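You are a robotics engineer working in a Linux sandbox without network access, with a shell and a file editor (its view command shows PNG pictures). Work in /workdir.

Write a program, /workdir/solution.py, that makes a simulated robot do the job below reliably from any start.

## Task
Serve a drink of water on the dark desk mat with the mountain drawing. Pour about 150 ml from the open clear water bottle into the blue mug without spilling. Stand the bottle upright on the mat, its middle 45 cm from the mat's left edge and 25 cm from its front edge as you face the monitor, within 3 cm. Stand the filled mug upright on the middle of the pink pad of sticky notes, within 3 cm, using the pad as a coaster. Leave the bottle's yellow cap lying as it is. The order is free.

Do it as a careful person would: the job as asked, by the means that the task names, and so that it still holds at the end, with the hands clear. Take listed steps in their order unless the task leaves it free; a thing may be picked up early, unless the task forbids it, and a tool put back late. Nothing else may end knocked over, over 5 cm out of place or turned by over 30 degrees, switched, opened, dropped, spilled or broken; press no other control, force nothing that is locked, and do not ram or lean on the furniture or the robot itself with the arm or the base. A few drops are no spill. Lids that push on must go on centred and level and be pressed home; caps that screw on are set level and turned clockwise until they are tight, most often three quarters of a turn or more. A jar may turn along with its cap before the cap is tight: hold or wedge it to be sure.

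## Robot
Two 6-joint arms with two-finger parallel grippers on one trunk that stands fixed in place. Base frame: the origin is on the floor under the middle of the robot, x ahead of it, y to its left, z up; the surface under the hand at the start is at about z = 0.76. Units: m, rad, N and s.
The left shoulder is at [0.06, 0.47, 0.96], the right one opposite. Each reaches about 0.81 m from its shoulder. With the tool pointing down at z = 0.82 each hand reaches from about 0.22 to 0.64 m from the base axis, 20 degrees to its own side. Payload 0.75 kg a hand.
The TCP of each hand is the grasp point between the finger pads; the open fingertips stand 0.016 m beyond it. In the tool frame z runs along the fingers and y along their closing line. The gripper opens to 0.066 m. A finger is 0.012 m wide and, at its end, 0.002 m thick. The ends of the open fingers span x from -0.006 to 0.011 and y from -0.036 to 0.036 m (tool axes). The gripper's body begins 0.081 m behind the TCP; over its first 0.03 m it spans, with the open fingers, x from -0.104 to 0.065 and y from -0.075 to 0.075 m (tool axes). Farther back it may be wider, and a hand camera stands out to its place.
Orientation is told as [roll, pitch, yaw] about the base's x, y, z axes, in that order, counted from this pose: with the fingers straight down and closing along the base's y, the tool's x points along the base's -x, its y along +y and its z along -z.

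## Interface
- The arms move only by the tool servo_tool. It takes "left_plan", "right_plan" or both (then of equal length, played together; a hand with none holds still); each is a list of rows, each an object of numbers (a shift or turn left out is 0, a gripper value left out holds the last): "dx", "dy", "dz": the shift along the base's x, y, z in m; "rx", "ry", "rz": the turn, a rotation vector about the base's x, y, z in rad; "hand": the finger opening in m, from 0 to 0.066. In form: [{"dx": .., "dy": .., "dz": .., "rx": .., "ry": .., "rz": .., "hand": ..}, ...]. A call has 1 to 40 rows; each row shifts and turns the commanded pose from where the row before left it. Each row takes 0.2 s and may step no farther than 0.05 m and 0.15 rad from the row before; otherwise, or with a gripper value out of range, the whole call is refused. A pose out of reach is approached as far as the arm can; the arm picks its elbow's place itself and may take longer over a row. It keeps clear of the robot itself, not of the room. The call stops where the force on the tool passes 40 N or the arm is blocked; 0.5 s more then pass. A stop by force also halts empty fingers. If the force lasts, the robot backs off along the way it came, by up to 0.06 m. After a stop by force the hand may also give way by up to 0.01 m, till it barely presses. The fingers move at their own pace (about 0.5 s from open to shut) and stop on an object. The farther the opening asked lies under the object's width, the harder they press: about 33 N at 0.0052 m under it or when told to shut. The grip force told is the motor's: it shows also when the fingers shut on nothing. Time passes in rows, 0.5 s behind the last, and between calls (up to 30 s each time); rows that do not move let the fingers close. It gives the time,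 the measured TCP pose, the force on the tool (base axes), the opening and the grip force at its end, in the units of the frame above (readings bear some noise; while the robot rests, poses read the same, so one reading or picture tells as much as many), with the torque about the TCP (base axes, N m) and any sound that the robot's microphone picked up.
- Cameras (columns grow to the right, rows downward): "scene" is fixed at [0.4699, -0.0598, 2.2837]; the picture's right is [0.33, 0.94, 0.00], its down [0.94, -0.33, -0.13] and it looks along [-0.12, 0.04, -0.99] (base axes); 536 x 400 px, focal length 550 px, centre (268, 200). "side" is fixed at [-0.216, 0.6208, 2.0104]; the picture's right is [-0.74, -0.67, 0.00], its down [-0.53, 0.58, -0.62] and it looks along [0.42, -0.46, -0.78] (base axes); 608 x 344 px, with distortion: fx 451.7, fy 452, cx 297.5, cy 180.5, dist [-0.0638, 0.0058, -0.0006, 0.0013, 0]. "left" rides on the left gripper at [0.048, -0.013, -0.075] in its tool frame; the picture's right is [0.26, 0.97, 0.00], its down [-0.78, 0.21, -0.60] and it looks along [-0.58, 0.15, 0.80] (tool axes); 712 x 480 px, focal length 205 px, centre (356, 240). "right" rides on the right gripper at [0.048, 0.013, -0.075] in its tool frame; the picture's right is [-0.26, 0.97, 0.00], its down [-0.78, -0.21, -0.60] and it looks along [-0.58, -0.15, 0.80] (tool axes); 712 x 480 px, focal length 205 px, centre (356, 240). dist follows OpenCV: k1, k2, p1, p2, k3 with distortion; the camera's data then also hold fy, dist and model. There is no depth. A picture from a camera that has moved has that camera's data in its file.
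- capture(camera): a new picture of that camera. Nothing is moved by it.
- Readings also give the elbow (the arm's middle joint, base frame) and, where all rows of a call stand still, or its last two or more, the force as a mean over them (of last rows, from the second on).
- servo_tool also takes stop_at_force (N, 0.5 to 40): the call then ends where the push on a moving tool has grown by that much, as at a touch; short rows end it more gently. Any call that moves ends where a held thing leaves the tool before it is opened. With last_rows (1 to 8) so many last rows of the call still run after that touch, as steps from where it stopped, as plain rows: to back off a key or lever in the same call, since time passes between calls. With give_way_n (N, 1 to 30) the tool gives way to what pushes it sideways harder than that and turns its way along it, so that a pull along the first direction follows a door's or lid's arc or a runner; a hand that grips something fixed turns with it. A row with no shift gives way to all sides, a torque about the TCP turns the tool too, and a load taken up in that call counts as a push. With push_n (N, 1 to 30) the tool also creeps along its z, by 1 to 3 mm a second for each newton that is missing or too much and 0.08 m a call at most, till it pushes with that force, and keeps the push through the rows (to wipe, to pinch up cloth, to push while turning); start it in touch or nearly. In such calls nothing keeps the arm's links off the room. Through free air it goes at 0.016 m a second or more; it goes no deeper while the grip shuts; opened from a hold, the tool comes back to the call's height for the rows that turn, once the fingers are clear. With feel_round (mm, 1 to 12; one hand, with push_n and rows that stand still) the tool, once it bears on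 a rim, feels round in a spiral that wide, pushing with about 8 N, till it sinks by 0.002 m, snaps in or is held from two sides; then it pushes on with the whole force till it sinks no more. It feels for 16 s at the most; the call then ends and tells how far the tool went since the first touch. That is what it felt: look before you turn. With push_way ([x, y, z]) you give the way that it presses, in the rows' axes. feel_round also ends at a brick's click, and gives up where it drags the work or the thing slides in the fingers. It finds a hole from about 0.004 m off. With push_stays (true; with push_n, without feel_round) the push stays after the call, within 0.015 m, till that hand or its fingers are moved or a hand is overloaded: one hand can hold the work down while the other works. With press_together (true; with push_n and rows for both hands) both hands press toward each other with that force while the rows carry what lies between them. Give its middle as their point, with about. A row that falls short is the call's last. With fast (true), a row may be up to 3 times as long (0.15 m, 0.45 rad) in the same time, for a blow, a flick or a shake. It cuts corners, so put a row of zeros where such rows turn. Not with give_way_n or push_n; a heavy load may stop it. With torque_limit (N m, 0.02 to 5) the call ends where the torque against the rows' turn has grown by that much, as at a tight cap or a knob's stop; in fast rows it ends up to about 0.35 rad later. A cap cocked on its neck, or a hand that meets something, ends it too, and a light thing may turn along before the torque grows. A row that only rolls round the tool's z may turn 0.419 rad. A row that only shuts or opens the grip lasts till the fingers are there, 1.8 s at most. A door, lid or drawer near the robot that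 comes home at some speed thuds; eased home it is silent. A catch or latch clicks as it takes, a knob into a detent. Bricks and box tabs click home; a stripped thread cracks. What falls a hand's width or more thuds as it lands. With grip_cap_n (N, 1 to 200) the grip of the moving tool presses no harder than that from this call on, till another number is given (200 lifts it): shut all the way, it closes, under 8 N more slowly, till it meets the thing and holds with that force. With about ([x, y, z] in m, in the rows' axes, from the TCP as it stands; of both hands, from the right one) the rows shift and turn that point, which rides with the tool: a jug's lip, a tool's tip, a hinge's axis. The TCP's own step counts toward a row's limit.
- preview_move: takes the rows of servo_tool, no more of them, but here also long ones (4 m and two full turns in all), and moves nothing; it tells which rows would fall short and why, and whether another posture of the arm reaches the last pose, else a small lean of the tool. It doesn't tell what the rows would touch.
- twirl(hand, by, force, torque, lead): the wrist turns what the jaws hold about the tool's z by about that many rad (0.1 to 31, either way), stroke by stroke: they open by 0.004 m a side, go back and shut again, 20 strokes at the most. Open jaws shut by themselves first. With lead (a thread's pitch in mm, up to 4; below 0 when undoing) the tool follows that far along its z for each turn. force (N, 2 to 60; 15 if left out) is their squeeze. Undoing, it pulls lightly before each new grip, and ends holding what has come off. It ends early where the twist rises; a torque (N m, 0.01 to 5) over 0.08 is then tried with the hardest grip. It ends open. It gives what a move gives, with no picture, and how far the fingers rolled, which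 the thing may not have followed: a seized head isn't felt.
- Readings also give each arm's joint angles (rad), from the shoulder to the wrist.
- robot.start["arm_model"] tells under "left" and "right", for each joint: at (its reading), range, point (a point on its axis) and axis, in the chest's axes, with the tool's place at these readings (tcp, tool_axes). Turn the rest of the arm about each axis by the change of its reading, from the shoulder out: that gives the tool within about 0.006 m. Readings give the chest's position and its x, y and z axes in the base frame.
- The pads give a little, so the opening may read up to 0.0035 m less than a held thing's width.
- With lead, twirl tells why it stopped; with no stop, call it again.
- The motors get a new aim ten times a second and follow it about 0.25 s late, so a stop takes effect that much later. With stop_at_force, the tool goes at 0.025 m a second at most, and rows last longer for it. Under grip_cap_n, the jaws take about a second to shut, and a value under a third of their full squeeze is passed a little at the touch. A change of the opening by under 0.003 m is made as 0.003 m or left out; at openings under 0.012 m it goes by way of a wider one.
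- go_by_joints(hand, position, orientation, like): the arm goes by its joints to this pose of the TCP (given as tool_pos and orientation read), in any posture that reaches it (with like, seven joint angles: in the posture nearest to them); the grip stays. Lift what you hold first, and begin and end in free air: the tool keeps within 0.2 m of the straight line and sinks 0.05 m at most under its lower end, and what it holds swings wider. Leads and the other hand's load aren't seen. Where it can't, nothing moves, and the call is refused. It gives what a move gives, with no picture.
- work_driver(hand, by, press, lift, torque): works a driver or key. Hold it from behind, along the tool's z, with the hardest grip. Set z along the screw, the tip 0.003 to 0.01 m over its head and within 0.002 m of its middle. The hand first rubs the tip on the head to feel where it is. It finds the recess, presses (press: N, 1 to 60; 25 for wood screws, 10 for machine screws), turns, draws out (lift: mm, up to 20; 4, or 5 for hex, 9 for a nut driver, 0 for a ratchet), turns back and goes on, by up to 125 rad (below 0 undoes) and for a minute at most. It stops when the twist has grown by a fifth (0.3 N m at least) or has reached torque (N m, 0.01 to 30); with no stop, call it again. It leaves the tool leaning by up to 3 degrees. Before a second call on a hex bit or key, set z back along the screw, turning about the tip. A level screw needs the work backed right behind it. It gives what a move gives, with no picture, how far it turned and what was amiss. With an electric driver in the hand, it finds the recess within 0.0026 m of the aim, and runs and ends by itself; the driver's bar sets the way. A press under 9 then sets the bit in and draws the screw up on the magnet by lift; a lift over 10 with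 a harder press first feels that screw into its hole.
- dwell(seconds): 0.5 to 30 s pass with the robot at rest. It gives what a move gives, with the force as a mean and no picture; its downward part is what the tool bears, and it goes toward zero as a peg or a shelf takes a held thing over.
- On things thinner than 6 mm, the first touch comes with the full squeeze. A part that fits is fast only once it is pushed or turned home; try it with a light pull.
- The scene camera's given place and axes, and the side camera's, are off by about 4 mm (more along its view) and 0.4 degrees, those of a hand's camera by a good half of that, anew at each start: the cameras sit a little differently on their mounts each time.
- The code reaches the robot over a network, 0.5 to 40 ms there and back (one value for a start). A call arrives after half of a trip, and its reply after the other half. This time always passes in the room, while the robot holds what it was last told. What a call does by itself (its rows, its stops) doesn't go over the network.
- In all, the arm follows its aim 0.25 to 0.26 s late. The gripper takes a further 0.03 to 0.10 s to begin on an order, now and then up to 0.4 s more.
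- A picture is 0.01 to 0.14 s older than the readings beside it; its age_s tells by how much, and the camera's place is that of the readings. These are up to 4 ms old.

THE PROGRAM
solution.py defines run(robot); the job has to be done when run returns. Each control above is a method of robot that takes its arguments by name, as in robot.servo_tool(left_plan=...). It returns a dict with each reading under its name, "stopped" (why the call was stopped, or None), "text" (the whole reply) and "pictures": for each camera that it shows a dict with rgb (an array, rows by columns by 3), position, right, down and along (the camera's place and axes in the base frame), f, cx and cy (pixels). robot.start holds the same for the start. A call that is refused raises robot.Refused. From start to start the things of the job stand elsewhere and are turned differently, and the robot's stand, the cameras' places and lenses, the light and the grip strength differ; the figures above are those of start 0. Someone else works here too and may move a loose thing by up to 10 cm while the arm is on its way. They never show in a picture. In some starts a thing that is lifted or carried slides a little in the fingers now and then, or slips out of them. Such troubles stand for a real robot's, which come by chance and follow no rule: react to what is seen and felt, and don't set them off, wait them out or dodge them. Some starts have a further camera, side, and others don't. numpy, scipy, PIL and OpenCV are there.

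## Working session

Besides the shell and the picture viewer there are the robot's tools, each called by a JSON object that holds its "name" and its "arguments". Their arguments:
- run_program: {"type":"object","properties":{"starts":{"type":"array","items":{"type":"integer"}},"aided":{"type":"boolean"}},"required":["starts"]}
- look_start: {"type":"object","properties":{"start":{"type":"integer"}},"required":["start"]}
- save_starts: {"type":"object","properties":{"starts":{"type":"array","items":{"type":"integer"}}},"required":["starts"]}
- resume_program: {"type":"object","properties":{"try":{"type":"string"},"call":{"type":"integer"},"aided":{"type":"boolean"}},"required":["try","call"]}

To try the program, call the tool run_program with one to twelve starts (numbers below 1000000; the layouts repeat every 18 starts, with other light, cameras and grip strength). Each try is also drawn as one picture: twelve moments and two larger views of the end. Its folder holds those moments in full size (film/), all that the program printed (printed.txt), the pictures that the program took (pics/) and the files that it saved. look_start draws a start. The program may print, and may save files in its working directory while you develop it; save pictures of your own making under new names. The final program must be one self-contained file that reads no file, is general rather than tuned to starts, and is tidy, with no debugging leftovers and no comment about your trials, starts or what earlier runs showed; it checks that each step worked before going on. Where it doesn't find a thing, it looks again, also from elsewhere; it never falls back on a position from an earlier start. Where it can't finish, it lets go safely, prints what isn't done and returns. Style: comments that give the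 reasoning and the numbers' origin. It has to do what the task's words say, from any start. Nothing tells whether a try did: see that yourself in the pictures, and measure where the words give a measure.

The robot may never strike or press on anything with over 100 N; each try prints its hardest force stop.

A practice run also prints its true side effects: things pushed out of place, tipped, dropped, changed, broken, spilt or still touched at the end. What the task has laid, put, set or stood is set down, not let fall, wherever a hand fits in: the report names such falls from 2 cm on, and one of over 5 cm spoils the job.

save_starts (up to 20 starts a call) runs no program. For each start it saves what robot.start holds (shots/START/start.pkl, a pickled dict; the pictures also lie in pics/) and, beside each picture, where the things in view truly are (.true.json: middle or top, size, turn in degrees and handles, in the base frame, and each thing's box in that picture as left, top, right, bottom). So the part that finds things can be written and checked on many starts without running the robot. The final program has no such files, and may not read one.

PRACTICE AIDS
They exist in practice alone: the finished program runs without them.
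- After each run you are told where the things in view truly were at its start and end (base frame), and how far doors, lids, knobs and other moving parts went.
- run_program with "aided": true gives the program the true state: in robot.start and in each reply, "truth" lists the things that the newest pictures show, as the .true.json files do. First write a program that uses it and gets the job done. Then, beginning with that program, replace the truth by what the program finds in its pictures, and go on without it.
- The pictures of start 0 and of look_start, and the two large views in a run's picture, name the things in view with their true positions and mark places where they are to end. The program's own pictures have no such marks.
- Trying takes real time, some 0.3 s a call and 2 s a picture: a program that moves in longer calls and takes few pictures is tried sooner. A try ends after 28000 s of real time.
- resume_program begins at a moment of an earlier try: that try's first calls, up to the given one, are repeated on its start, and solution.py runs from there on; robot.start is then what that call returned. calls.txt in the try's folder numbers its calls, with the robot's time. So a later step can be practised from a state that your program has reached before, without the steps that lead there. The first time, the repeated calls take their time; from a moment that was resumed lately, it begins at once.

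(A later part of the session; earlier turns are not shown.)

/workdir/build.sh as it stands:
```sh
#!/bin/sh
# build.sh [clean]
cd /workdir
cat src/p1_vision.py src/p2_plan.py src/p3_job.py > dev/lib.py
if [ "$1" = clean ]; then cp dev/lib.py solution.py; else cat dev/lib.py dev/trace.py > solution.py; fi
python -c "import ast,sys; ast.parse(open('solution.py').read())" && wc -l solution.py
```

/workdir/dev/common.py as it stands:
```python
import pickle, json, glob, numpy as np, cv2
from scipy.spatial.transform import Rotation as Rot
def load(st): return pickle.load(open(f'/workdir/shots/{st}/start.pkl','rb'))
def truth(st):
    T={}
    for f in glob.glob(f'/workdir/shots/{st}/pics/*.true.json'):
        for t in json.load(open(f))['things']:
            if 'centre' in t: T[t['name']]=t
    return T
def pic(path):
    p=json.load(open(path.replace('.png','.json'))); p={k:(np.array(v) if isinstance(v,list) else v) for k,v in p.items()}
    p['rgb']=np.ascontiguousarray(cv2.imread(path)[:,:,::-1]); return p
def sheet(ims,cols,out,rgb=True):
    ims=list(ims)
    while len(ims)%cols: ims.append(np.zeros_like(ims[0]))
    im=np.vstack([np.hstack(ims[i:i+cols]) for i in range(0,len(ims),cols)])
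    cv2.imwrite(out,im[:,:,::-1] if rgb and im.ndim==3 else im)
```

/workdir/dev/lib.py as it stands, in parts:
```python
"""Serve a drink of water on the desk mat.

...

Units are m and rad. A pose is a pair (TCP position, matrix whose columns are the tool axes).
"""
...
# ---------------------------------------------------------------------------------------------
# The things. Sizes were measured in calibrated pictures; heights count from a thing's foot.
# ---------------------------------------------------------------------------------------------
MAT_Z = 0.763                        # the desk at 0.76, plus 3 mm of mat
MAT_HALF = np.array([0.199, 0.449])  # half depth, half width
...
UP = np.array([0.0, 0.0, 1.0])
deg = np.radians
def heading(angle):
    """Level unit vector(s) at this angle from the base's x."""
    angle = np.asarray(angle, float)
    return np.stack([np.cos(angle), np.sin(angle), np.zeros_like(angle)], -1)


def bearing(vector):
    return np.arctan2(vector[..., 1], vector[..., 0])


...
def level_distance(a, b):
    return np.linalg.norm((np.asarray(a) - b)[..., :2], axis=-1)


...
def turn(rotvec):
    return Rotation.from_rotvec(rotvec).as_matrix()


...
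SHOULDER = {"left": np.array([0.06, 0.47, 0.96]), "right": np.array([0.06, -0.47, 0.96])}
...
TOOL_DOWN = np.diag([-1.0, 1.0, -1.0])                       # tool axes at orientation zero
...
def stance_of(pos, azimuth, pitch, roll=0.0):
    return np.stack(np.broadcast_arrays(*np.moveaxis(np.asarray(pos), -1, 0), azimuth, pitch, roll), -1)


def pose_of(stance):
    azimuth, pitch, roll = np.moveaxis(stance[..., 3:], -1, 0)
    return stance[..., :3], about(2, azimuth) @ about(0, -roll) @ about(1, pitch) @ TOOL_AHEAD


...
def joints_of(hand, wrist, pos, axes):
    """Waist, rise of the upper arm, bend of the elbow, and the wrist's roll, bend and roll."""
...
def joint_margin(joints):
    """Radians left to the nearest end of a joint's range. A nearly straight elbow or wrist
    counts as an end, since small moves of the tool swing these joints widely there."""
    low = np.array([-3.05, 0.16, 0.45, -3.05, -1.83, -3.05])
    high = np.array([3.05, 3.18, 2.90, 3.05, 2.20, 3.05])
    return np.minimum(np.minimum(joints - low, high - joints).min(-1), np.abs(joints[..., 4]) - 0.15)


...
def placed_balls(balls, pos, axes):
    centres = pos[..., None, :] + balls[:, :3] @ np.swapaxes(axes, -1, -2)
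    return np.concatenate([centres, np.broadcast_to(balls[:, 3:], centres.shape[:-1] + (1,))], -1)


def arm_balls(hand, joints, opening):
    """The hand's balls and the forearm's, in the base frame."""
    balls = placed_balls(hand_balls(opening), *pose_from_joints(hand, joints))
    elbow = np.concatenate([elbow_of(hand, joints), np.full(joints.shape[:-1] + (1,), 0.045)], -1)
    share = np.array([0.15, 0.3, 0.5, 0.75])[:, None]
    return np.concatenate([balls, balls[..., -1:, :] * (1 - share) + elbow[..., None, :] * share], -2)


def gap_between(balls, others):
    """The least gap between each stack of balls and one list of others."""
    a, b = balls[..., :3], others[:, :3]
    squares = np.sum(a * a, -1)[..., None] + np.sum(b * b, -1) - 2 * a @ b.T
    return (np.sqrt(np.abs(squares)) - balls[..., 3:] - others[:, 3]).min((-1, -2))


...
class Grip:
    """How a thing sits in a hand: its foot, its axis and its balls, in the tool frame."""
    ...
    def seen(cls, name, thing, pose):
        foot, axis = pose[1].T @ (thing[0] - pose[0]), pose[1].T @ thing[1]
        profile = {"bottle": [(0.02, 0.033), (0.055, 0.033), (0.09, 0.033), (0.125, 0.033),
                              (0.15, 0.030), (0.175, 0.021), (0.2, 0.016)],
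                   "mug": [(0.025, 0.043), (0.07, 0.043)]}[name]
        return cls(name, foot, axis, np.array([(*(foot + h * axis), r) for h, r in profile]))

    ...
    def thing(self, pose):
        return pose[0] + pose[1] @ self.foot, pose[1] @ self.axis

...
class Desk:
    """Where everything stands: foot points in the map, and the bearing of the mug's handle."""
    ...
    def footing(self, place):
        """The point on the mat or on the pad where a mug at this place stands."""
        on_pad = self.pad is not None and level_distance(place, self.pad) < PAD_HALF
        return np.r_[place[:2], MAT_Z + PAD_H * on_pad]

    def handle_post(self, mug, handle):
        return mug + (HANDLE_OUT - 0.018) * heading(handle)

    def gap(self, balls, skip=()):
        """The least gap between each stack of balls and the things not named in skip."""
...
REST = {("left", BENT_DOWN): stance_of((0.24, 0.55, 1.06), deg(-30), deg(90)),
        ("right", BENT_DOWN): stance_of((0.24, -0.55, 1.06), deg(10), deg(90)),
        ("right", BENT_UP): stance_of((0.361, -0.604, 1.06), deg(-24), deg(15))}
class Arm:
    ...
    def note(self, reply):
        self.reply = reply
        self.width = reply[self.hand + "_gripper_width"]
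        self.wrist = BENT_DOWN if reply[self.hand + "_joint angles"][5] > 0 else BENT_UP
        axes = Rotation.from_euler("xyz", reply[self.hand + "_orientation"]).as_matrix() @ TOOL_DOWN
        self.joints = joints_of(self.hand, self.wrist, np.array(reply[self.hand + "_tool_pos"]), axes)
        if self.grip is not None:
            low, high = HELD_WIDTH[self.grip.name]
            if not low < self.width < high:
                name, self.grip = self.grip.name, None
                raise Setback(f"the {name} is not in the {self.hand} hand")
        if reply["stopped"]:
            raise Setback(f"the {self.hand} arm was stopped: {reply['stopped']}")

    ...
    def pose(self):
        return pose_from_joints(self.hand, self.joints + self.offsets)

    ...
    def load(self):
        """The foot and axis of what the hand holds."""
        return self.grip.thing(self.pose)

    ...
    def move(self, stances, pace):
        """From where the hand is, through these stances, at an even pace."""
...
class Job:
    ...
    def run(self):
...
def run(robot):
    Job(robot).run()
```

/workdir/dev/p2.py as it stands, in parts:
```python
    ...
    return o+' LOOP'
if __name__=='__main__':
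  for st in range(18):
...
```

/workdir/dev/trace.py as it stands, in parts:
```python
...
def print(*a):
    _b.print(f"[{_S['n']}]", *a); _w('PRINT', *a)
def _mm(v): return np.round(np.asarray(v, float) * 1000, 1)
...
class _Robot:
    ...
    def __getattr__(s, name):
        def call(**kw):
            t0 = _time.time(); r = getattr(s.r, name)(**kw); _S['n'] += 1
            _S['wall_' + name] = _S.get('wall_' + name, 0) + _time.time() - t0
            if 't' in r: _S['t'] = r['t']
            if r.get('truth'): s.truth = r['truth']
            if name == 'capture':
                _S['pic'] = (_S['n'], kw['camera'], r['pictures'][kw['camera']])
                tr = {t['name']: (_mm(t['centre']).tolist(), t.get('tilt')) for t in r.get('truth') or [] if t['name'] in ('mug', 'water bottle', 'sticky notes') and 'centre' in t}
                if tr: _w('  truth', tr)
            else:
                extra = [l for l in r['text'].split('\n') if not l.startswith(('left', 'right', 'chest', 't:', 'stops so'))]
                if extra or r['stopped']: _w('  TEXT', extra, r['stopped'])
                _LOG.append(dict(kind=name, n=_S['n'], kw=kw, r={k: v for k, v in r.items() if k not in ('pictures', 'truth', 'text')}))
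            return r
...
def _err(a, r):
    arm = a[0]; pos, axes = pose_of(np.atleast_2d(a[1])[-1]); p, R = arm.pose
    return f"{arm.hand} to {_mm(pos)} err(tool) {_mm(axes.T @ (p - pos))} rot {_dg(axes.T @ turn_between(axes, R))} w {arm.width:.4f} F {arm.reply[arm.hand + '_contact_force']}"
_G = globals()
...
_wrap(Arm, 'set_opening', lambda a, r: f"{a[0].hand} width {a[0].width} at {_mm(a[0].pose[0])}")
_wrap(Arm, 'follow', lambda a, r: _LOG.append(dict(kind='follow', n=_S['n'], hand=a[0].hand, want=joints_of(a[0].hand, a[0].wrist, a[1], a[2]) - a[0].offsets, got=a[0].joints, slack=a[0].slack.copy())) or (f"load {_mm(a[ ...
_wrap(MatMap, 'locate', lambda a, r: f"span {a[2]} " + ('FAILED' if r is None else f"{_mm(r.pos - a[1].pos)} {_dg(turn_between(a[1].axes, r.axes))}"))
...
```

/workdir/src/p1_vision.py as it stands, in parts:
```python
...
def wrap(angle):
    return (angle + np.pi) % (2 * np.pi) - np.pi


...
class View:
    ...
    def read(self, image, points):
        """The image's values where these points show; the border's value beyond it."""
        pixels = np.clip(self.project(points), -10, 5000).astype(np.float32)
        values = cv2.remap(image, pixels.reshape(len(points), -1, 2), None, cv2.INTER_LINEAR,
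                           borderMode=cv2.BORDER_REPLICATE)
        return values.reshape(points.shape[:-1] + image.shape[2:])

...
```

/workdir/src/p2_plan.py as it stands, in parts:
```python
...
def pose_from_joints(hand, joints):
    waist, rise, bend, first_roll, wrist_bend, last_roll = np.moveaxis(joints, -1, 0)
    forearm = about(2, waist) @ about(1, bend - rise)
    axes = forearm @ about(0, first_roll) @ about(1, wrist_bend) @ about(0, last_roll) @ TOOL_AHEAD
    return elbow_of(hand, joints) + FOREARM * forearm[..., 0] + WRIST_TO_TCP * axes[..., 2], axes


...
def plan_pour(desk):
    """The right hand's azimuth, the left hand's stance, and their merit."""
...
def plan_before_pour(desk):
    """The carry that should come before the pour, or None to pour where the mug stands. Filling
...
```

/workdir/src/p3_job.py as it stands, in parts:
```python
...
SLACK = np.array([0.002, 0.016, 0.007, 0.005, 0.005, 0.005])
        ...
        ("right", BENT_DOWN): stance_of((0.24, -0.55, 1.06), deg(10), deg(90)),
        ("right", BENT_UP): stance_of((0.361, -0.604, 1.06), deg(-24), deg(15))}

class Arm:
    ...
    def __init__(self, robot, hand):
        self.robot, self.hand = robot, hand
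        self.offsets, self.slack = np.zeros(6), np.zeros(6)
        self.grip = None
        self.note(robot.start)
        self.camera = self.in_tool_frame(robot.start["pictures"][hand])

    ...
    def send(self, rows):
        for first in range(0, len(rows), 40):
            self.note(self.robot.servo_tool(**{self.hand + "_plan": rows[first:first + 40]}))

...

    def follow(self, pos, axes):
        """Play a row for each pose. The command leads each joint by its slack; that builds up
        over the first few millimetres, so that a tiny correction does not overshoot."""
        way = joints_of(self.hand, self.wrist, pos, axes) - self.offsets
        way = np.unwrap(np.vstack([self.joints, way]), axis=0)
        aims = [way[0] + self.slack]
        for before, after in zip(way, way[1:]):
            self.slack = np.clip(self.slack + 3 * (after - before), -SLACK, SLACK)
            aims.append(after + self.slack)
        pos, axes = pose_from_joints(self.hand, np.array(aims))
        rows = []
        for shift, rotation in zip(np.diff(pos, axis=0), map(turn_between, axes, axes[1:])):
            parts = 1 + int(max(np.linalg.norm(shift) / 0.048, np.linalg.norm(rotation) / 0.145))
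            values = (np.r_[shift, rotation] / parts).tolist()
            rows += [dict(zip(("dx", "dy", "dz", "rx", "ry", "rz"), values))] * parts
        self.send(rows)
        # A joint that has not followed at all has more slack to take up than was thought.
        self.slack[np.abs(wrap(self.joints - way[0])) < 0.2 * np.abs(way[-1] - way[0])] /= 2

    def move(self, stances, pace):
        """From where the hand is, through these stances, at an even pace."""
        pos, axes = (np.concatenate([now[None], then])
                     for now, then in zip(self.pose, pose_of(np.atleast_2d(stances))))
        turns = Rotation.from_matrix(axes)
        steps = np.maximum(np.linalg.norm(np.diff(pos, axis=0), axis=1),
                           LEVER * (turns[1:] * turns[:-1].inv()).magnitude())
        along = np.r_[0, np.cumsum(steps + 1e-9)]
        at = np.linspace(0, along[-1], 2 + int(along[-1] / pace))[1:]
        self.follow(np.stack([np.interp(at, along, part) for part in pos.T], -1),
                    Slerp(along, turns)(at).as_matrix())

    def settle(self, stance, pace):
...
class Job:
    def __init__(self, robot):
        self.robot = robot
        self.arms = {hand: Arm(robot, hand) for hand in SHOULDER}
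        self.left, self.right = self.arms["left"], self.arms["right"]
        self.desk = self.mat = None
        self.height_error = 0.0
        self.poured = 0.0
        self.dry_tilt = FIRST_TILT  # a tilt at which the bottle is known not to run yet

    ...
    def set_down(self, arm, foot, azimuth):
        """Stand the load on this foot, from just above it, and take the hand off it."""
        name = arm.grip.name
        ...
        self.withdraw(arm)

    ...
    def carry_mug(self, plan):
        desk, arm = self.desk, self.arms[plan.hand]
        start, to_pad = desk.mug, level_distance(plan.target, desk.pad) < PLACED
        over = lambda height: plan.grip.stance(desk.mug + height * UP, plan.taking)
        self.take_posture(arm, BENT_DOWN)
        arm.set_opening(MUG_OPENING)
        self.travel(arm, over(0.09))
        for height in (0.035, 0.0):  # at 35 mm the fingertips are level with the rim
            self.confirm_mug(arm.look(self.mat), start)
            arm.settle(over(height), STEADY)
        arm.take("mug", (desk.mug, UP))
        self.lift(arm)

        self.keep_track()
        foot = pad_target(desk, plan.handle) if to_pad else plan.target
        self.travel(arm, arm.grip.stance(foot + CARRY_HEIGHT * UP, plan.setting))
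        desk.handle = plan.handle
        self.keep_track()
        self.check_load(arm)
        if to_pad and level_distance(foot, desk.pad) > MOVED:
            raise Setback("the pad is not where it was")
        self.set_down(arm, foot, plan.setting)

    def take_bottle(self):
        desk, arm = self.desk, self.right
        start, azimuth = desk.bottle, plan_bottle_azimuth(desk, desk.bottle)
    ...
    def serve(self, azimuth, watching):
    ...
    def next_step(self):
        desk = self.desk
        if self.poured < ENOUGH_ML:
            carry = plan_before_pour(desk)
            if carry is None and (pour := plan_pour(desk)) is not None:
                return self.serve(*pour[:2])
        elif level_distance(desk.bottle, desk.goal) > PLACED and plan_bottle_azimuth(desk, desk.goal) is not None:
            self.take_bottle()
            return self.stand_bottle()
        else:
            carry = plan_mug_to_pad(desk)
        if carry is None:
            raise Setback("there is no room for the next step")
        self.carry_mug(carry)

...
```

```bash
cd /workdir/dev; cat > mock.py <<'E'
"""Logic test: ideal arms, vision stubbed by the truth."""
from common import *
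import lib as L, sys, time, io, contextlib
from lib import *
np.set_printoptions(precision=3,suppress=True,linewidth=200)
class FakeView:
    def __init__(s,p): s.pos=np.array(p['position']); s.axes=np.eye(3)
    def placed(s,*a): return s
    def moved(s,*a): return s
class FakeMap:
    def __init__(s,*a): pass
    def locate(s,v,span): return None
class World:
    class Refused(Exception): pass
    def __init__(s,st,rng=None,move=None,slip=None):
        T=truth(st); T.setdefault('desk mat',dict(centre=[0.411,0.045,0])); f=lambda n:np.r_[T[n]['centre'][:2],MAT_Z]; mid=f('desk mat')
        s.d=Desk(mid,mid+[0.051,-0.001,0],f('sticky notes'),mid+[-0.061,-0.226,0],f('water bottle'),f('mug')-[0,0.018,0],np.pi/2)
        S=load(st); s.pose={h:[np.array(S[h+'_tool_pos']),Rot.from_euler('xyz',S[h+'_orientation']).as_matrix()@TOOL_DOWN] for h in SHOULDER}
        s.wrist={h:1 for h in SHOULDER}; s.w={h:.066 for h in SHOULDER}; s.held={h:None for h in SHOULDER}; s.t=0; s.ml=0; s.fill=rng.uniform(260,480) if rng else 355
        s.axis=dict(mug=UP,bottle=UP); s.calls=0; s.pics=0; s.min=(1,''); s.jm=1; s.move=move; s.rng=rng; s.slip=slip; s.steps=[]
        s.start=s.reply(); s.start['pictures']={c:dict(position=[0,0,0]) for c in('left','right','scene')}
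    def reply(s):
        r=dict(stopped=None,t=s.t)
        for h in SHOULDER:
            p,R=s.pose[h]; r[h+'_tool_pos']=p.tolist(); r[h+'_orientation']=Rot.from_matrix(R@TOOL_DOWN.T).as_euler('xyz').tolist(); r[h+'_gripper_width']=s.w[h]; r[h+'_joint angles']=[0,0,0,0,0,s.wrist[h],0]
        return r
    def capture(s,camera): s.pics+=1; s.tick(.4); return dict(pictures={camera:dict(position=[0,0,0])})
    def go_by_joints(s,hand,position,orientation,like):
        s.pose[hand]=[np.array(position),Rot.from_euler('xyz',orientation).as_matrix()@TOOL_DOWN]; s.wrist[hand]=int(like[5]); s.tick(3); return s.reply()
    def tick(s,dt):
        s.t+=dt; tilt=np.degrees(np.arccos(np.clip(s.axis['bottle'][2],-1,1)))
        keep=np.interp(tilt,[0,55,70,80,90,100],[600,520,450,355,150,10]); ex=s.fill-s.ml-keep
        if ex>0: s.ml+=min(ex,dt*0.06*ex**1.4)
    def nudge(s,name):
        for _ in range(200):
            a=s.rng.uniform(0,7); new=getattr(s.d,name)+heading(a)*s.rng.uniform(.04,.1); new[2]=MAT_Z
            r=dict(mug=.04,bottle=.033,pad=.05)[name]; b=[np.r_[new+UP*z,r] for z in ((0.01,) if name=='pad' else (0.01,.05,.09) if name=='mug' else (.01,.1,.18))]
            if name=='mug': b.append(np.r_[s.d.handle_post(new+.05*UP,s.d.handle),.02])
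            b=np.array(b); arms=np.vstack([arm_balls(h,joints_of(h,s.wrist[h],*s.pose[h]),.066) for h in SHOULDER])
            if s.d.gap(b,(name,'mat')+(('handle',) if name=='mug' else ()))>0.015 and np.all(np.abs(new-s.d.middle)[:2]<MAT_HALF-r) and gap_between(b,arms)>.02:
                setattr(s.d,name,new); print(f'   ## moved {name} to {new[:2]} at {s.t:.0f}'); return
    def servo_tool(s,**kw):
        (k,rows),=kw.items(); h=k[:-5]; s.calls+=1; assert 1<=len(rows)<=40
        for r in rows:
            d=np.array([r.get(k,0) for k in('dx','dy','dz')]); w=np.array([r.get(k,0) for k in('rx','ry','rz')]); assert np.linalg.norm(d)<=.05 and np.linalg.norm(w)<=.15
            s.pose[h]=[s.pose[h][0]+d,turn(w)@s.pose[h][1]]; p,R=s.pose[h]
            if s.held[h]:
                g,hd=s.held[h]; f,a=g.thing((p,R)); fl=s.d.footing(f)[2] if g.name=='mug' else MAT_Z
                if f[2]<fl: s.pose[h][0]=p+(fl-f[2])*UP; f[2]=fl
                setattr(s.d,g.name,f); s.axis[g.name]=a
                if g.name=='mug': s.d.handle=bearing(R@hd)
                if s.slip and s.slip[0]==g.name and f[2]>fl+.01 and a[2]>.99:
                    s.slip[1]-=1
                    if s.slip[1]<0: s.slip=None; s.held[h]=None; s.w[h]=0.; f[2]=fl; s.axis[g.name]=UP; print(f'   ## slipped {g.name}'); r=s.reply(); r['stopped']='left the tool'; return r
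            if 'hand' in r:
                s.w[h]=r['hand']
                if r['hand']==0:
                    for n,wd,ok in(('mug',.004,abs(level_distance(p,s.d.mug)-.037)<.012),('bottle',.056,level_distance(p,s.d.bottle)<.01)):
                        if ok: s.held[h]=(Grip.seen(n,(getattr(s.d,n),UP),(p,R)),R.T@heading(s.d.handle)); s.w[h]=wd; s.steps.append(h[0]+n[0])
                else: s.held[h]=None
            q=joints_of(h,s.wrist[h],*s.pose[h]); s.jm=min(s.jm,joint_margin(q)) if s.t>12 else s.jm
            near=[n for n,rr in(('mug',.09),('bottle',.075)) if level_distance(p,getattr(s.d,n))<rr or (s.held[h] and s.held[h][0].name==n)]
            if s.axis['bottle'][2]<.99: near+=['bottle']
            o='left' if h=='right' else 'right'; b=arm_balls(h,q,s.w[h]); gap=min(s.d.gap(b,tuple(near)+(('handle',) if 'mug' in near else ())),gap_between(b,arm_balls(o,joints_of(o,s.wrist[o],*s.pose[o]),s.w[o])))
            if s.held[h]: gap=min(gap,s.d.gap(placed_balls(s.held[h][0].balls,p,R),('mat','pad',s.held[h][0].name,'handle' if s.held[h][0].name=='mug' else '')))
            if s.t>12: s.min=min(s.min,(round(float(gap),3),f'{h}@{s.t:.0f}'))
            s.tick(.2)
            if s.move and not any(x and x[0].name==s.move[0] for x in s.held.values()) and level_distance(p,getattr(s.d,s.move[0]))<s.move[1] and s.t>12 and not (s.move[0]=='pad' and level_distance(s.d.mug,s.d.pad)<.06): s.nudge(s.move[0]); s.move=None
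        s.tick(.5); return s.reply()
def install(w):
    L.View=FakeView; L.MatMap=FakeMap; L.find_mat=lambda v:(w.d.middle,0.,0.); L.mount_error=lambda v:np.zeros(3)
    def finder(n):
        def f(v,c,half,base=0):
            p=getattr(w.d,n)
            if n=='pad' and level_distance(w.d.mug,p)<.03: return c,0.
            return (np.r_[p[:2],MAT_Z+base],.9) if np.all(np.abs(p-c)[:2]<=half) else (c,0.)
        return f
    L.find_pad,L.find_cap,L.find_bottle,L.find_mug=map(finder,('pad','cap','bottle','mug'))
    L.fit_rim=lambda v,f,*a:(np.r_[w.d.mug[:2],f[2]],.8) if level_distance(f,w.d.mug)<.01 else (f,0.)
    L.find_handle=lambda v,f:w.d.handle
    L.fit_label=lambda v,b,*a:((w.d.bottle,w.axis['bottle']),.6) if np.linalg.norm(b[0]-w.d.bottle)<.02 else (b,0.)
    L.fit_ring=L.fit_label; L.fit_held_mug=lambda v,m:((w.d.mug,w.axis['mug']),.3)
    L.water_in_mug=lambda v,f:w.ml if w.ml>30 else None
def one(st,quiet=False,**kw):
    w=World(st,**kw); install(w); t=time.time(); out=io.StringIO()
    with contextlib.redirect_stdout(out): L.run(w)
    ok='Done' in out.getvalue()
    if not quiet or not ok or w.min[0]<.005: print('    '+out.getvalue().replace('\n',' | ')[:700])
    print(st,'OK ' if ok else 'BAD',' '.join(w.steps),f'ml {w.ml:.0f} fill {w.fill:.0f} t {w.t:.0f} calls {w.calls} pics {w.pics} gap {w.min} jm {w.jm:.2f} cpu {time.time()-t:.0f}',flush=True)
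    return ok
if __name__=='__main__':
    mode=sys.argv[1]; seed=int(sys.argv[2]); sts=list(map(int,sys.argv[3:])) or range(18)
    for st in sts:
        rng=np.random.default_rng(st+100*seed)
        if mode=='plain': one(st,True,rng=rng)
        elif mode=='slip': one(st,True,rng=rng,slip=[['mug','bottle'][rng.integers(2)],rng.integers(0,25)])
        else: one(st,True,rng=rng,move=(mode,rng.uniform(.12,.35)))
E
python mock.py plain 0
```

```text
    Setback: the right hand does not get to its place. | Setback: the right hand does not get to its place. | Setback: the right hand does not get to its place. | Setback: the right hand does not get to its place. | Setback: the right hand does not get to its place. | Setback: the right hand does not get to its place. | Setback: the right hand does not get to its place. | Setback: the right hand does not get to its place. | Setback: the right hand does not get to its place. | Setback: the right hand does not get to its place. | Setback: the right hand does not get to its place. | Not done: pour the drink; stand the bottle on its place | 
0 BAD lm ml 0 fill 400 t 300 calls 138 pics 94 gap (0.038, 'left@36') jm 0.00 cpu 1
    Setback: the left hand does not get to its place. | Setback: the left hand does not get to its place. | Setback: the left hand does not get to its place. | Setback: the left hand does not get to its place. | Setback: the left hand does not get to its place. | Setback: the left hand does not get to its place. | Setback: the left hand does not get to its place. | Setback: the left hand does not get to its place. | Setback: the left hand does not get to its place. | Setback: the left hand does not get to its place. | Setback: the left hand does not get to its place. | Setback: the left hand does not get to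 its place. | Setback: the left hand does not get to its place. | Setback: the left hand d
1 BAD lm ml 0 fill 373 t 105 calls 86 pics 40 gap (0.044, 'left@31') jm 0.41 cpu 0
    Setback: the left hand does not get to its place. | Setback: the right hand does not get to its place. | Setback: the right hand does not get to its place. | Setback: the right hand does not get to its place. | Setback: the right hand does not get to its place. | Setback: the right hand does not get to its place. | Setback: the right hand does not get to its place. | Setback: the right hand does not get to its place. | Setback: the right hand does not get to its place. | Setback: the right hand does not get to its place. | Setback: the right hand does not get to its place. | Not done: pour the drink; stand the bottle on its place | 
2 BAD lm rm ml 0 fill 318 t 322 calls 157 pics 97 gap (0.036, 'left@20') jm 0.00 cpu 2
    The mug holds 150 ml. | Done: the drink is served. | 
3 OK  lm rb ml 150 fill 279 t 145 calls 89 pics 64 gap (-0.001, 'right@100') jm 0.01 cpu 0
    The mug holds 145 ml. | Done: the drink is served. | 
4 OK  lm rb ml 145 fill 467 t 143 calls 91 pics 59 gap (0.004, 'right@101') jm 0.03 cpu 1
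    Setback: the right hand does not get to its place. | Setback: the right hand does not get to its place. | Setback: the right hand does not get to its place. | Setback: the right hand does not get to its place. | Setback: the right hand does not get to its place. | Setback: the right hand does not get to its place. | Setback: the right hand does not get to its place. | Setback: the right hand does not get to its place. | Setback: the right hand does not get to its place. | Setback: the right hand does not get to its place. | Setback: the right hand does not get to its place. | Not done: pour the drink; stand the bottle on its place | 
5 BAD lm ml 0 fill 437 t 426 calls 238 pics 115 gap (0.025, 'right@109') jm 0.01 cpu 2
    Setback: the right hand does not get to its place. | Setback: the right hand does not get to its place. | Setback: the right hand does not get to its place. | Setback: the right hand does not get to its place. | Setback: the right hand does not get to its place. | Setback: the right hand does not get to its place. | Setback: the right hand does not get to its place. | Setback: the right hand does not get to its place. | Setback: the right hand does not get to its place. | Setback: the right hand does not get to its place. | Setback: the right hand does not get to its place. | Not done: pour the drink; stand the bottle on its place | 
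6 BAD lm ml 0 fill 378 t 317 calls 138 pics 94 gap (0.03, 'right@111') jm -0.00 cpu 1
    Setback: the right hand does not get to its place. | Setback: the right hand does not get to its place. | Setback: the right hand does not get to its place. | Setback: the right hand does not get to its place. | Setback: the right hand does not get to its place. | Setback: the right hand does not get to its place. | Setback: the right hand does not get to its place. | Setback: the right hand does not get to its place. | Setback: the right hand does not get to its place. | Setback: the right hand does not get to its place. | Setback: the right hand does not get to its place. | Not done: pour the drink; stand the bottle on its place | 
7 BAD lm ml 0 fill 398 t 305 calls 137 pics 93 gap (0.031, 'right@105') jm 0.00 cpu 1
    Setback: the left hand does not get to its place. | Setback: the left hand does not get to its place. | Setback: the left hand does not get to its place. | Setback: the left hand does not get to its place. | Setback: the left hand does not get to its place. | Setback: the left hand does not get to its place. | Setback: the left hand does not get to its place. | Setback: the left hand does not get to its place. | Setback: the left hand does not get to its place. | Setback: the left hand does not get to its place. | Setback: the left hand does not get to its place. | Setback: the left hand does not get to its place. | Setback: the left hand does not get to its place. | Setback: the left hand d
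8 BAD lm ml 0 fill 332 t 104 calls 86 pics 40 gap (0.044, 'left@44') jm 0.42 cpu 2
    Setback: the left hand does not get to its place. | Setback: the left hand does not get to its place. | Setback: the left hand does not get to its place. | Setback: the left hand does not get to its place. | Setback: the left hand does not get to its place. | Setback: the left hand does not get to its place. | Setback: the left hand does not get to its place. | Setback: the left hand does not get to its place. | Setback: the left hand does not get to its place. | Setback: the left hand does not get to its place. | Setback: the left hand does not get to its place. | Setback: the left hand does not get to its place. | Setback: the left hand does not get to its place. | Setback: the left hand d
9 BAD lm ml 0 fill 451 t 105 calls 86 pics 40 gap (0.034, 'left@24') jm 0.40 cpu 1
    Setback: the right hand does not get to its place. | Setback: the right hand does not get to its place. | Setback: the right hand does not get to its place. | Setback: the right hand does not get to its place. | Setback: the right hand does not get to its place. | Setback: the right hand does not get to its place. | Setback: the right hand does not get to its place. | Setback: the right hand does not get to its place. | Setback: the right hand does not get to its place. | Setback: the right hand does not get to its place. | Setback: the right hand does not get to its place. | Not done: pour the drink; stand the bottle on its place; stand the mug on the pad | 
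10 BAD lm ml 0 fill 470 t 290 calls 139 pics 93 gap (0.027, 'right@103') jm -0.01 cpu 3
    Setback: the right hand does not get to its place. | Setback: the right hand does not get to its place. | Setback: the right hand does not get to its place. | Setback: the right hand does not get to its place. | Setback: the right hand does not get to its place. | Setback: the right hand does not get to its place. | Setback: the right hand does not get to its place. | Setback: the right hand does not get to its place. | Setback: the right hand does not get to its place. | Setback: the right hand does not get to its place. | Setback: the right hand does not get to its place. | Not done: pour the drink; stand the bottle on its place | 
11 BAD lm ml 0 fill 288 t 384 calls 173 pics 105 gap (0.029, 'right@123') jm 0.02 cpu 2
    The mug holds 155 ml. | Setback: the right hand does not get to its place. | Done: the drink is served. | 
12 OK  rb lm ml 155 fill 315 t 151 calls 98 pics 66 gap (-0.002, 'right@67') jm 0.01 cpu 1
    The mug holds 159 ml. | Done: the drink is served. | 
13 OK  lm rb ml 159 fill 450 t 139 calls 88 pics 59 gap (-0.001, 'right@101') jm 0.01 cpu 0
    Setback: the right hand does not get to its place. | Setback: the right hand does not get to its place. | Setback: the right hand does not get to its place. | Setback: the right hand does not get to its place. | Setback: the right hand does not get to its place. | Setback: the right hand does not get to its place. | Setback: the right hand does not get to its place. | Setback: the right hand does not get to its place. | Setback: the right hand does not get to its place. | Setback: the right hand does not get to its place. | Setback: the right hand does not get to its place. | Not done: pour the drink; stand the bottle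 on its place | 
14 BAD lm ml 0 fill 443 t 297 calls 137 pics 93 gap (0.037, 'right@106') jm -0.01 cpu 1
    Setback: the left hand does not get to its place. | Setback: the left hand does not get to its place. | Setback: the left hand does not get to its place. | Setback: the left hand does not get to its place. | Setback: the left hand does not get to its place. | Setback: the left hand does not get to its place. | Setback: the left hand does not get to its place. | Setback: the left hand does not get to its place. | Setback: the left hand does not get to its place. | Setback: the left hand does not get to its place. | Setback: the left hand does not get to its place. | Setback: the left hand does not get to its place. | Setback: the left hand does not get to its place. | Setback: the left hand d
15 BAD lm ml 0 fill 412 t 95 calls 86 pics 40 gap (0.056, 'left@20') jm 0.38 cpu 1
    The mug holds 150 ml. | Done: the drink is served. | 
16 OK  rb rm ml 150 fill 385 t 145 calls 93 pics 61 gap (0.0, 'right@72') jm 0.01 cpu 3
    Setback: the right hand does not get to its place. | Setback: the right hand does not get to its place. | Setback: the right hand does not get to its place. | Setback: the right hand does not get to its place. | Setback: the right hand does not get to its place. | Setback: the right hand does not get to its place. | Setback: the right hand does not get to its place. | Setback: the right hand does not get to its place. | Setback: the right hand does not get to its place. | Setback: the right hand does not get to its place. | Setback: the right hand does not get to its place. | Not done: pour the drink; stand the bottle on its place | 
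17 BAD lm ml 0 fill 446 t 350 calls 171 pics 105 gap (0.03, 'left@32') jm 0.01 cpu 2
```

```bash
cd /workdir; python - <<'E'
p='src/p3_job.py'; s=open(p).read()
old=s[s.index("    def follow(self, pos, axes):"):s.index("    def move(self, stances, pace):")]
new='''    def follow(self, pos, axes):
        """Play a row for each pose. The command leads each joint by its slack; the lead builds
        up over the first few millimetres, so that a tiny correction does not overshoot."""
        way = joints_of(self.hand, self.wrist, pos, axes) - self.offsets
        way = np.unwrap(np.vstack([self.joints, way]), axis=0)
        leads = [self.lead]
        for step in np.diff(way, axis=0):
            leads.append(np.clip(leads[-1] + 3 * step, -self.slack, self.slack))
        pos, axes = pose_from_joints(self.hand, way + leads)
        rows = []
        for shift, rotation in zip(np.diff(pos, axis=0), map(turn_between, axes, axes[1:])):
            parts = 1 + int(max(np.linalg.norm(shift) / 0.048, np.linalg.norm(rotation) / 0.145))
            values = (np.r_[shift, rotation] / parts).tolist()
            rows += [dict(zip(("dx", "dy", "dz", "rx", "ry", "rz"), values))] * parts
        self.lead = leads[-1]
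        self.send(rows)
        return way[-1] - way[0], wrap(self.joints - way[0]), leads[-1] - leads[0]

    def learn_slack(self, asked, moved, added):
        """After a short move in free air: a joint that has moved is at the end of its slack,
        and where it turned back, it misses its aim by twice the error of that slack."""
        went = (np.abs(moved) > 0.001) & (moved * asked > 0)
        turned_back = went & (np.abs(added) > self.slack)
        self.slack = np.clip(self.slack + turned_back * 0.4 * (asked - moved) * np.sign(asked), 0.1 * SLACK, 2 * SLACK)
        self.lead = np.where(went, np.sign(asked) * self.slack, np.clip(self.lead, -0.7 * self.slack, 0.7 * self.slack))

'''
s=s.replace(old,new)
s=s.replace("""        self.follow(np.stack([np.interp(at, along, part) for part in pos.T], -1),
                    Slerp(along, turns)(at).as_matrix())
""","""        outcome = self.follow(np.stack([np.interp(at, along, part) for part in pos.T], -1),
                              Slerp(along, turns)(at).as_matrix())
        if along[-1] < 0.04:  # over a longer way the arm's sag changes too
            self.learn_slack(*outcome)
""")
s=s.replace("self.offsets, self.slack = np.zeros(6), np.zeros(6)","self.offsets, self.slack, self.lead = np.zeros(6), SLACK, np.zeros(6)")
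open(p,'w').write(s)
p='dev/trace.py'; s=open(p).read()
s=s.replace("slack=a[0].slack.copy()))","slack=a[0].slack.copy(), outcome=r))")
s=s.replace("""F {arm.reply[arm.hand + '_contact_force']}\"""","""F {arm.reply[arm.hand + '_contact_force']} sl {_mm(arm.slack).round()}\"""")
open(p,'w').write(s)
p='dev/mock.py'; s=open(p).read()
s=s.replace("s.start=s.reply();","s.cmd=dict(s.pose); s.fr={h:SLACK*rng.uniform(.2,1.8,6) for h in SHOULDER}; s.start=s.reply();")
s=s.replace("s.wrist[hand]=int(like[5]);","s.wrist[hand]=int(like[5]); s.cmd[hand]=s.pose[hand];")
s=s.replace("s.pose[h]=[s.pose[h][0]+d,turn(w)@s.pose[h][1]]; p,R=s.pose[h]","s.cmd[h]=[s.cmd[h][0]+d,turn(w)@s.cmd[h][1]]; qc=joints_of(h,s.wrist[h],*s.cmd[h]); q=joints_of(h,s.wrist[h],*s.pose[h]); s.pose[h]=list(pose_from_joints(h,qc+np.clip(wrap(q-qc),-s.fr[h],s.fr[h]))); p,R=s.pose[h]")
s=s.replace("if not quiet or not ok or w.min[0]<.005: print('    '+out.getvalue().replace('\\n',' | ')[:700])","if not quiet or not ok or w.min[0]<.005: print('    '+out.getvalue().replace('\\n',' | ')[:400])")
open(p,'w').write(s)
E
./build.sh; cd dev; python mock.py plain 0
```

```text
1565 solution.py
0 OK  lm rb ml 150 fill 400 t 128 calls 77 pics 62 gap (0.013, 'right@83') jm 0.00 cpu 0
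1 OK  lm rb ml 146 fill 373 t 126 calls 74 pics 61 gap (0.014, 'right@82') jm 0.01 cpu 1
2 OK  lm rb ml 147 fill 318 t 128 calls 78 pics 63 gap (0.012, 'right@103') jm 0.01 cpu 1
3 OK  lm rb ml 150 fill 279 t 133 calls 78 pics 66 gap (0.014, 'right@106') jm 0.01 cpu 1
4 OK  lm rm rm rm rm rb ml 151 fill 467 t 244 calls 144 pics 97 gap (0.011, 'right@216') jm 0.01 cpu 11
5 OK  lm rb ml 146 fill 437 t 126 calls 71 pics 59 gap (0.013, 'right@85') jm 0.01 cpu 1
6 OK  lm rb ml 145 fill 378 t 129 calls 74 pics 62 gap (0.014, 'right@102') jm 0.01 cpu 1
7 OK  lm rb ml 148 fill 398 t 124 calls 73 pics 61 gap (0.014, 'right@79') jm 0.00 cpu 1
8 OK  lm rb rm ml 144 fill 332 t 162 calls 92 pics 71 gap (0.014, 'right@87') jm 0.00 cpu 3
9 OK  lm rb rm ml 145 fill 451 t 154 calls 89 pics 68 gap (0.013, 'right@100') jm 0.00 cpu 1
10 OK  lm rb rm ml 153 fill 470 t 160 calls 93 pics 71 gap (0.013, 'right@78') jm 0.00 cpu 1
11 OK  lm rb ml 146 fill 288 t 138 calls 79 pics 65 gap (0.013, 'right@107') jm 0.00 cpu 3
12 OK  rb lm ml 148 fill 315 t 136 calls 82 pics 65 gap (0.012, 'right@58') jm 0.01 cpu 1
13 OK  lm rb ml 151 fill 450 t 128 calls 74 pics 60 gap (0.012, 'right@86') jm 0.00 cpu 1
14 OK  lm rb ml 145 fill 443 t 123 calls 73 pics 59 gap (0.013, 'right@98') jm 0.00 cpu 1
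15 OK  lm rb rm ml 147 fill 412 t 162 calls 95 pics 71 gap (0.012, 'right@86') jm 0.01 cpu 3
16 OK  rb rm ml 148 fill 385 t 129 calls 73 pics 62 gap (0.013, 'right@69') jm 0.01 cpu 3
17 OK  lm rb ml 147 fill 446 t 126 calls 73 pics 61 gap (0.012, 'right@100') jm 0.00 cpu 1
```

```bash
cd /workdir/dev; python - <<'E'
from lib import *
np.set_printoptions(precision=2,suppress=True)
for k,s in REST.items():
    q=joints_of(*k,*pose_of(s)); print(k,q,joint_margin(q))
for r in (0.30,0.33,0.36,0.4,0.44):
  for z in (1.0,1.03,1.06):
    for p in (0,5,15):
        s=stance_of(SHOULDER['right']*[1,1,0]+heading(deg(-24))*r+z*UP,deg(-24),deg(p)); q=joints_of('right',-1,*pose_of(s)); print(r,z,p,q,round(float(joint_margin(q)),2))
E
```

```text
('left', 1) [ 0.42  1.91  1.87 -0.    1.61  0.94] 0.5907035787848065
('right', 1) [-0.42  1.91  1.87  0.    1.61 -0.59] 0.5907035787848065
('right', -1) [-0.42  2.04  2.45  0.   -0.16 -0.  ] 0.00522361101915314
0.3 1.0 0 [-0.42  1.72  2.78  0.   -1.07 -0.  ] 0.12
0.3 1.0 5 [-0.42  1.84  2.76  0.   -0.82 -0.  ] 0.14
0.3 1.0 15 [-0.42  2.    2.67 -0.   -0.41  0.  ] 0.23
0.3 1.03 0 [-0.42  1.93  2.74  0.   -0.81 -0.  ] 0.16
0.3 1.03 5 [-0.42  2.02  2.7   0.   -0.59 -0.  ] 0.2
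0.3 1.03 15 [-0.42  2.11  2.6  -0.   -0.22  0.  ] 0.07
0.3 1.06 0 [-0.42  2.08  2.67  0.   -0.59 -0.  ] 0.23
0.3 1.06 5 [-0.42  2.14  2.62  0.   -0.4  -0.  ] 0.25
0.3 1.06 15 [-0.42  2.19  2.52 -0.   -0.07  0.  ] -0.08
0.33 1.0 0 [-0.42  1.6   2.69  0.   -1.09 -0.  ] 0.21
0.33 1.0 5 [-0.42  1.71  2.67  0.   -0.87 -0.  ] 0.23
0.33 1.0 15 [-0.42  1.85  2.59 -0.   -0.48  0.  ] 0.31
0.33 1.03 0 [-0.42  1.78  2.65  0.   -0.87 -0.  ] 0.25
0.33 1.03 5 [-0.42  1.86  2.62  0.   -0.67 -0.  ] 0.28
0.33 1.03 15 [-0.42  1.96  2.53 -0.   -0.31  0.  ] 0.16
0.33 1.06 0 [-0.42  1.92  2.59  0.   -0.68 -0.  ] 0.31
0.33 1.06 5 [-0.42  1.97  2.55  0.   -0.49 -0.  ] 0.34
0.33 1.06 15 [-0.42  2.04  2.45 -0.   -0.16  0.  ] 0.01
0.36 1.0 0 [-0.42  1.5   2.59  0.   -1.08 -0.  ] 0.31
0.36 1.0 5 [-0.42  1.59  2.57  0.   -0.89 -0.  ] 0.33
0.36 1.0 15 [-0.42  1.72  2.5  -0.   -0.52  0.  ] 0.37
0.36 1.03 0 [-0.42  1.66  2.56  0.   -0.9  -0.  ] 0.34
0.36 1.03 5 [-0.42  1.73  2.53  0.   -0.71 -0.  ] 0.37
0.36 1.03 15 [-0.42  1.83  2.45 -0.   -0.36  0.  ] 0.21
0.36 1.06 0 [-0.42  1.78  2.51  0.   -0.73 -0.  ] 0.39
0.36 1.06 5 [-0.42  1.84  2.47  0.   -0.55 -0.  ] 0.4
0.36 1.06 15 [-0.42  1.9   2.38 -0.   -0.21  0.  ] 0.06
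0.4 1.0 0 [-0.42  1.4   2.45  0.   -1.06 -0.  ] 0.45
0.4 1.0 5 [-0.42  1.47  2.44  0.   -0.88 -0.  ] 0.46
0.4 1.0 15 [-0.42  1.58  2.38 -0.   -0.53 -0.  ] 0.38
0.4 1.03 0 [-0.42  1.52  2.43  0.   -0.9  -0.  ] 0.47
0.4 1.03 5 [-0.42  1.59  2.4   0.   -0.73 -0.  ] 0.5
0.4 1.03 15 [-0.42  1.67  2.33 -0.   -0.39 -0.  ] 0.24
0.4 1.06 0 [-0.42  1.63  2.38  0.   -0.75 -0.  ] 0.52
0.4 1.06 5 [-0.42  1.68  2.35  0.   -0.58 -0.  ] 0.43
0.4 1.06 15 [-0.42  1.74  2.27 -0.   -0.26 -0.  ] 0.11
0.44 1.0 0 [-0.42  1.3   2.31  0.   -1.01 -0.  ] 0.59
0.44 1.0 5 [-0.42  1.36  2.3   0.   -0.85 -0.  ] 0.6
0.44 1.0 15 [-0.42  1.46  2.24  0.   -0.52 -0.  ] 0.37
0.44 1.03 0 [-0.42  1.41  2.29  0.   -0.88 -0.  ] 0.61
0.44 1.03 5 [-0.42  1.46  2.27  0.   -0.72 -0.  ] 0.57
0.44 1.03 15 [-0.42  1.54  2.2   0.   -0.4  -0.  ] 0.25
0.44 1.06 0 [-0.42  1.5   2.25  0.   -0.75 -0.  ] 0.6
0.44 1.06 5 [-0.42  1.55  2.23  0.   -0.59 -0.  ] 0.44
0.44 1.06 15 [-0.42  1.6   2.14  0.   -0.28 -0.  ] 0.13
```

```bash
cd /workdir; python - <<'E'
p='src/p3_job.py'; s=open(p).read()
s=s.replace("stance_of((0.361, -0.604, 1.06), deg(-24), deg(15))","stance_of((0.37, -0.61, 1.06), deg(-24), deg(0))")
s=s.replace("""            carry = plan_before_pour(desk)
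            if carry is None and (pour := plan_pour(desk)) is not None:
                return self.serve(*pour[:2])
""","""            # Once the mug has been carried to a place for pouring, any fair plan there will do.
            pour = plan_pour(desk)
            carry = None if pour and self.mug_carried else plan_before_pour(desk)
            if pour and carry is None:
                return self.serve(*pour[:2])
""")
s=s.replace("""        self.set_down(arm, foot, plan.setting)

""","""        self.set_down(arm, foot, plan.setting)
        self.mug_carried = True

""")
s=s.replace("""        self.poured = 0.0
""","""        self.poured, self.mug_carried = 0.0, False
""")
open(p,'w').write(s)
E
./build.sh; cd dev; python mock.py plain 1 | cut -c1-200
```

```text
1568 solution.py
0 OK  lm rb ml 146 fill 444 t 126 calls 75 pics 60 gap (0.014, 'right@84') jm 0.33 cpu 2
1 OK  lm rb ml 141 fill 468 t 122 calls 70 pics 57 gap (0.013, 'right@84') jm 0.33 cpu 2
2 OK  lm rb ml 146 fill 295 t 130 calls 78 pics 65 gap (0.013, 'right@83') jm 0.34 cpu 2
3 OK  lm rb ml 149 fill 329 t 130 calls 77 pics 64 gap (0.013, 'right@104') jm 0.34 cpu 2
4 OK  lm rb ml 146 fill 444 t 132 calls 75 pics 60 gap (0.012, 'right@120') jm 0.27 cpu 2
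5 OK  lm rb ml 150 fill 400 t 131 calls 76 pics 61 gap (0.014, 'right@101') jm 0.33 cpu 3
6 OK  lm rb ml 146 fill 476 t 127 calls 72 pics 60 gap (0.015, 'right@101') jm 0.33 cpu 2
7 OK  lm rb ml 146 fill 403 t 124 calls 73 pics 60 gap (0.013, 'right@98') jm 0.33 cpu 3
8 OK  lm rb rm ml 151 fill 448 t 159 calls 90 pics 69 gap (0.013, 'right@100') jm 0.28 cpu 4
9 OK  lm rb rm ml 147 fill 380 t 157 calls 91 pics 70 gap (0.014, 'right@100') jm 0.31 cpu 3
10 OK  lm rb rm ml 151 fill 465 t 157 calls 89 pics 69 gap (0.014, 'right@100') jm 0.27 cpu 4
11 OK  lm rb ml 147 fill 294 t 137 calls 78 pics 65 gap (0.014, 'right@109') jm 0.33 cpu 5
12 OK  rb lm ml 148 fill 286 t 137 calls 82 pics 67 gap (0.012, 'right@77') jm 0.21 cpu 2
13 OK  lm rb ml 149 fill 276 t 134 calls 79 pics 66 gap (0.011, 'right@101') jm 0.33 cpu 2
14 OK  lm rb ml 146 fill 420 t 122 calls 71 pics 59 gap (0.012, 'right@82') jm 0.32 cpu 2
15 OK  lm rb rm ml 149 fill 415 t 163 calls 96 pics 71 gap (0.014, 'right@102') jm 0.33 cpu 5
16 OK  rb rm ml 146 fill 298 t 132 calls 76 pics 65 gap (0.014, 'right@51') jm 0.33 cpu 5
17 OK  lm rb ml 143 fill 453 t 124 calls 71 pics 59 gap (0.013, 'right@99') jm 0.32 cpu 2
/workdir/dev/lib.py:1357: UserWarning: Gimbal lock detected. Setting third angle to zero since it is not possible to uniquely determine all angles.
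  self.take_posture(arm, BENT_UP)
/workdir/dev/lib.py:1076: UserWarning: Gimbal lock detected. Setting third angle to zero since it is not possible to uniquely determine all angles.
  self.note(self.robot.go_by_joints(hand=self.hand, position=pos.tolist(),
```

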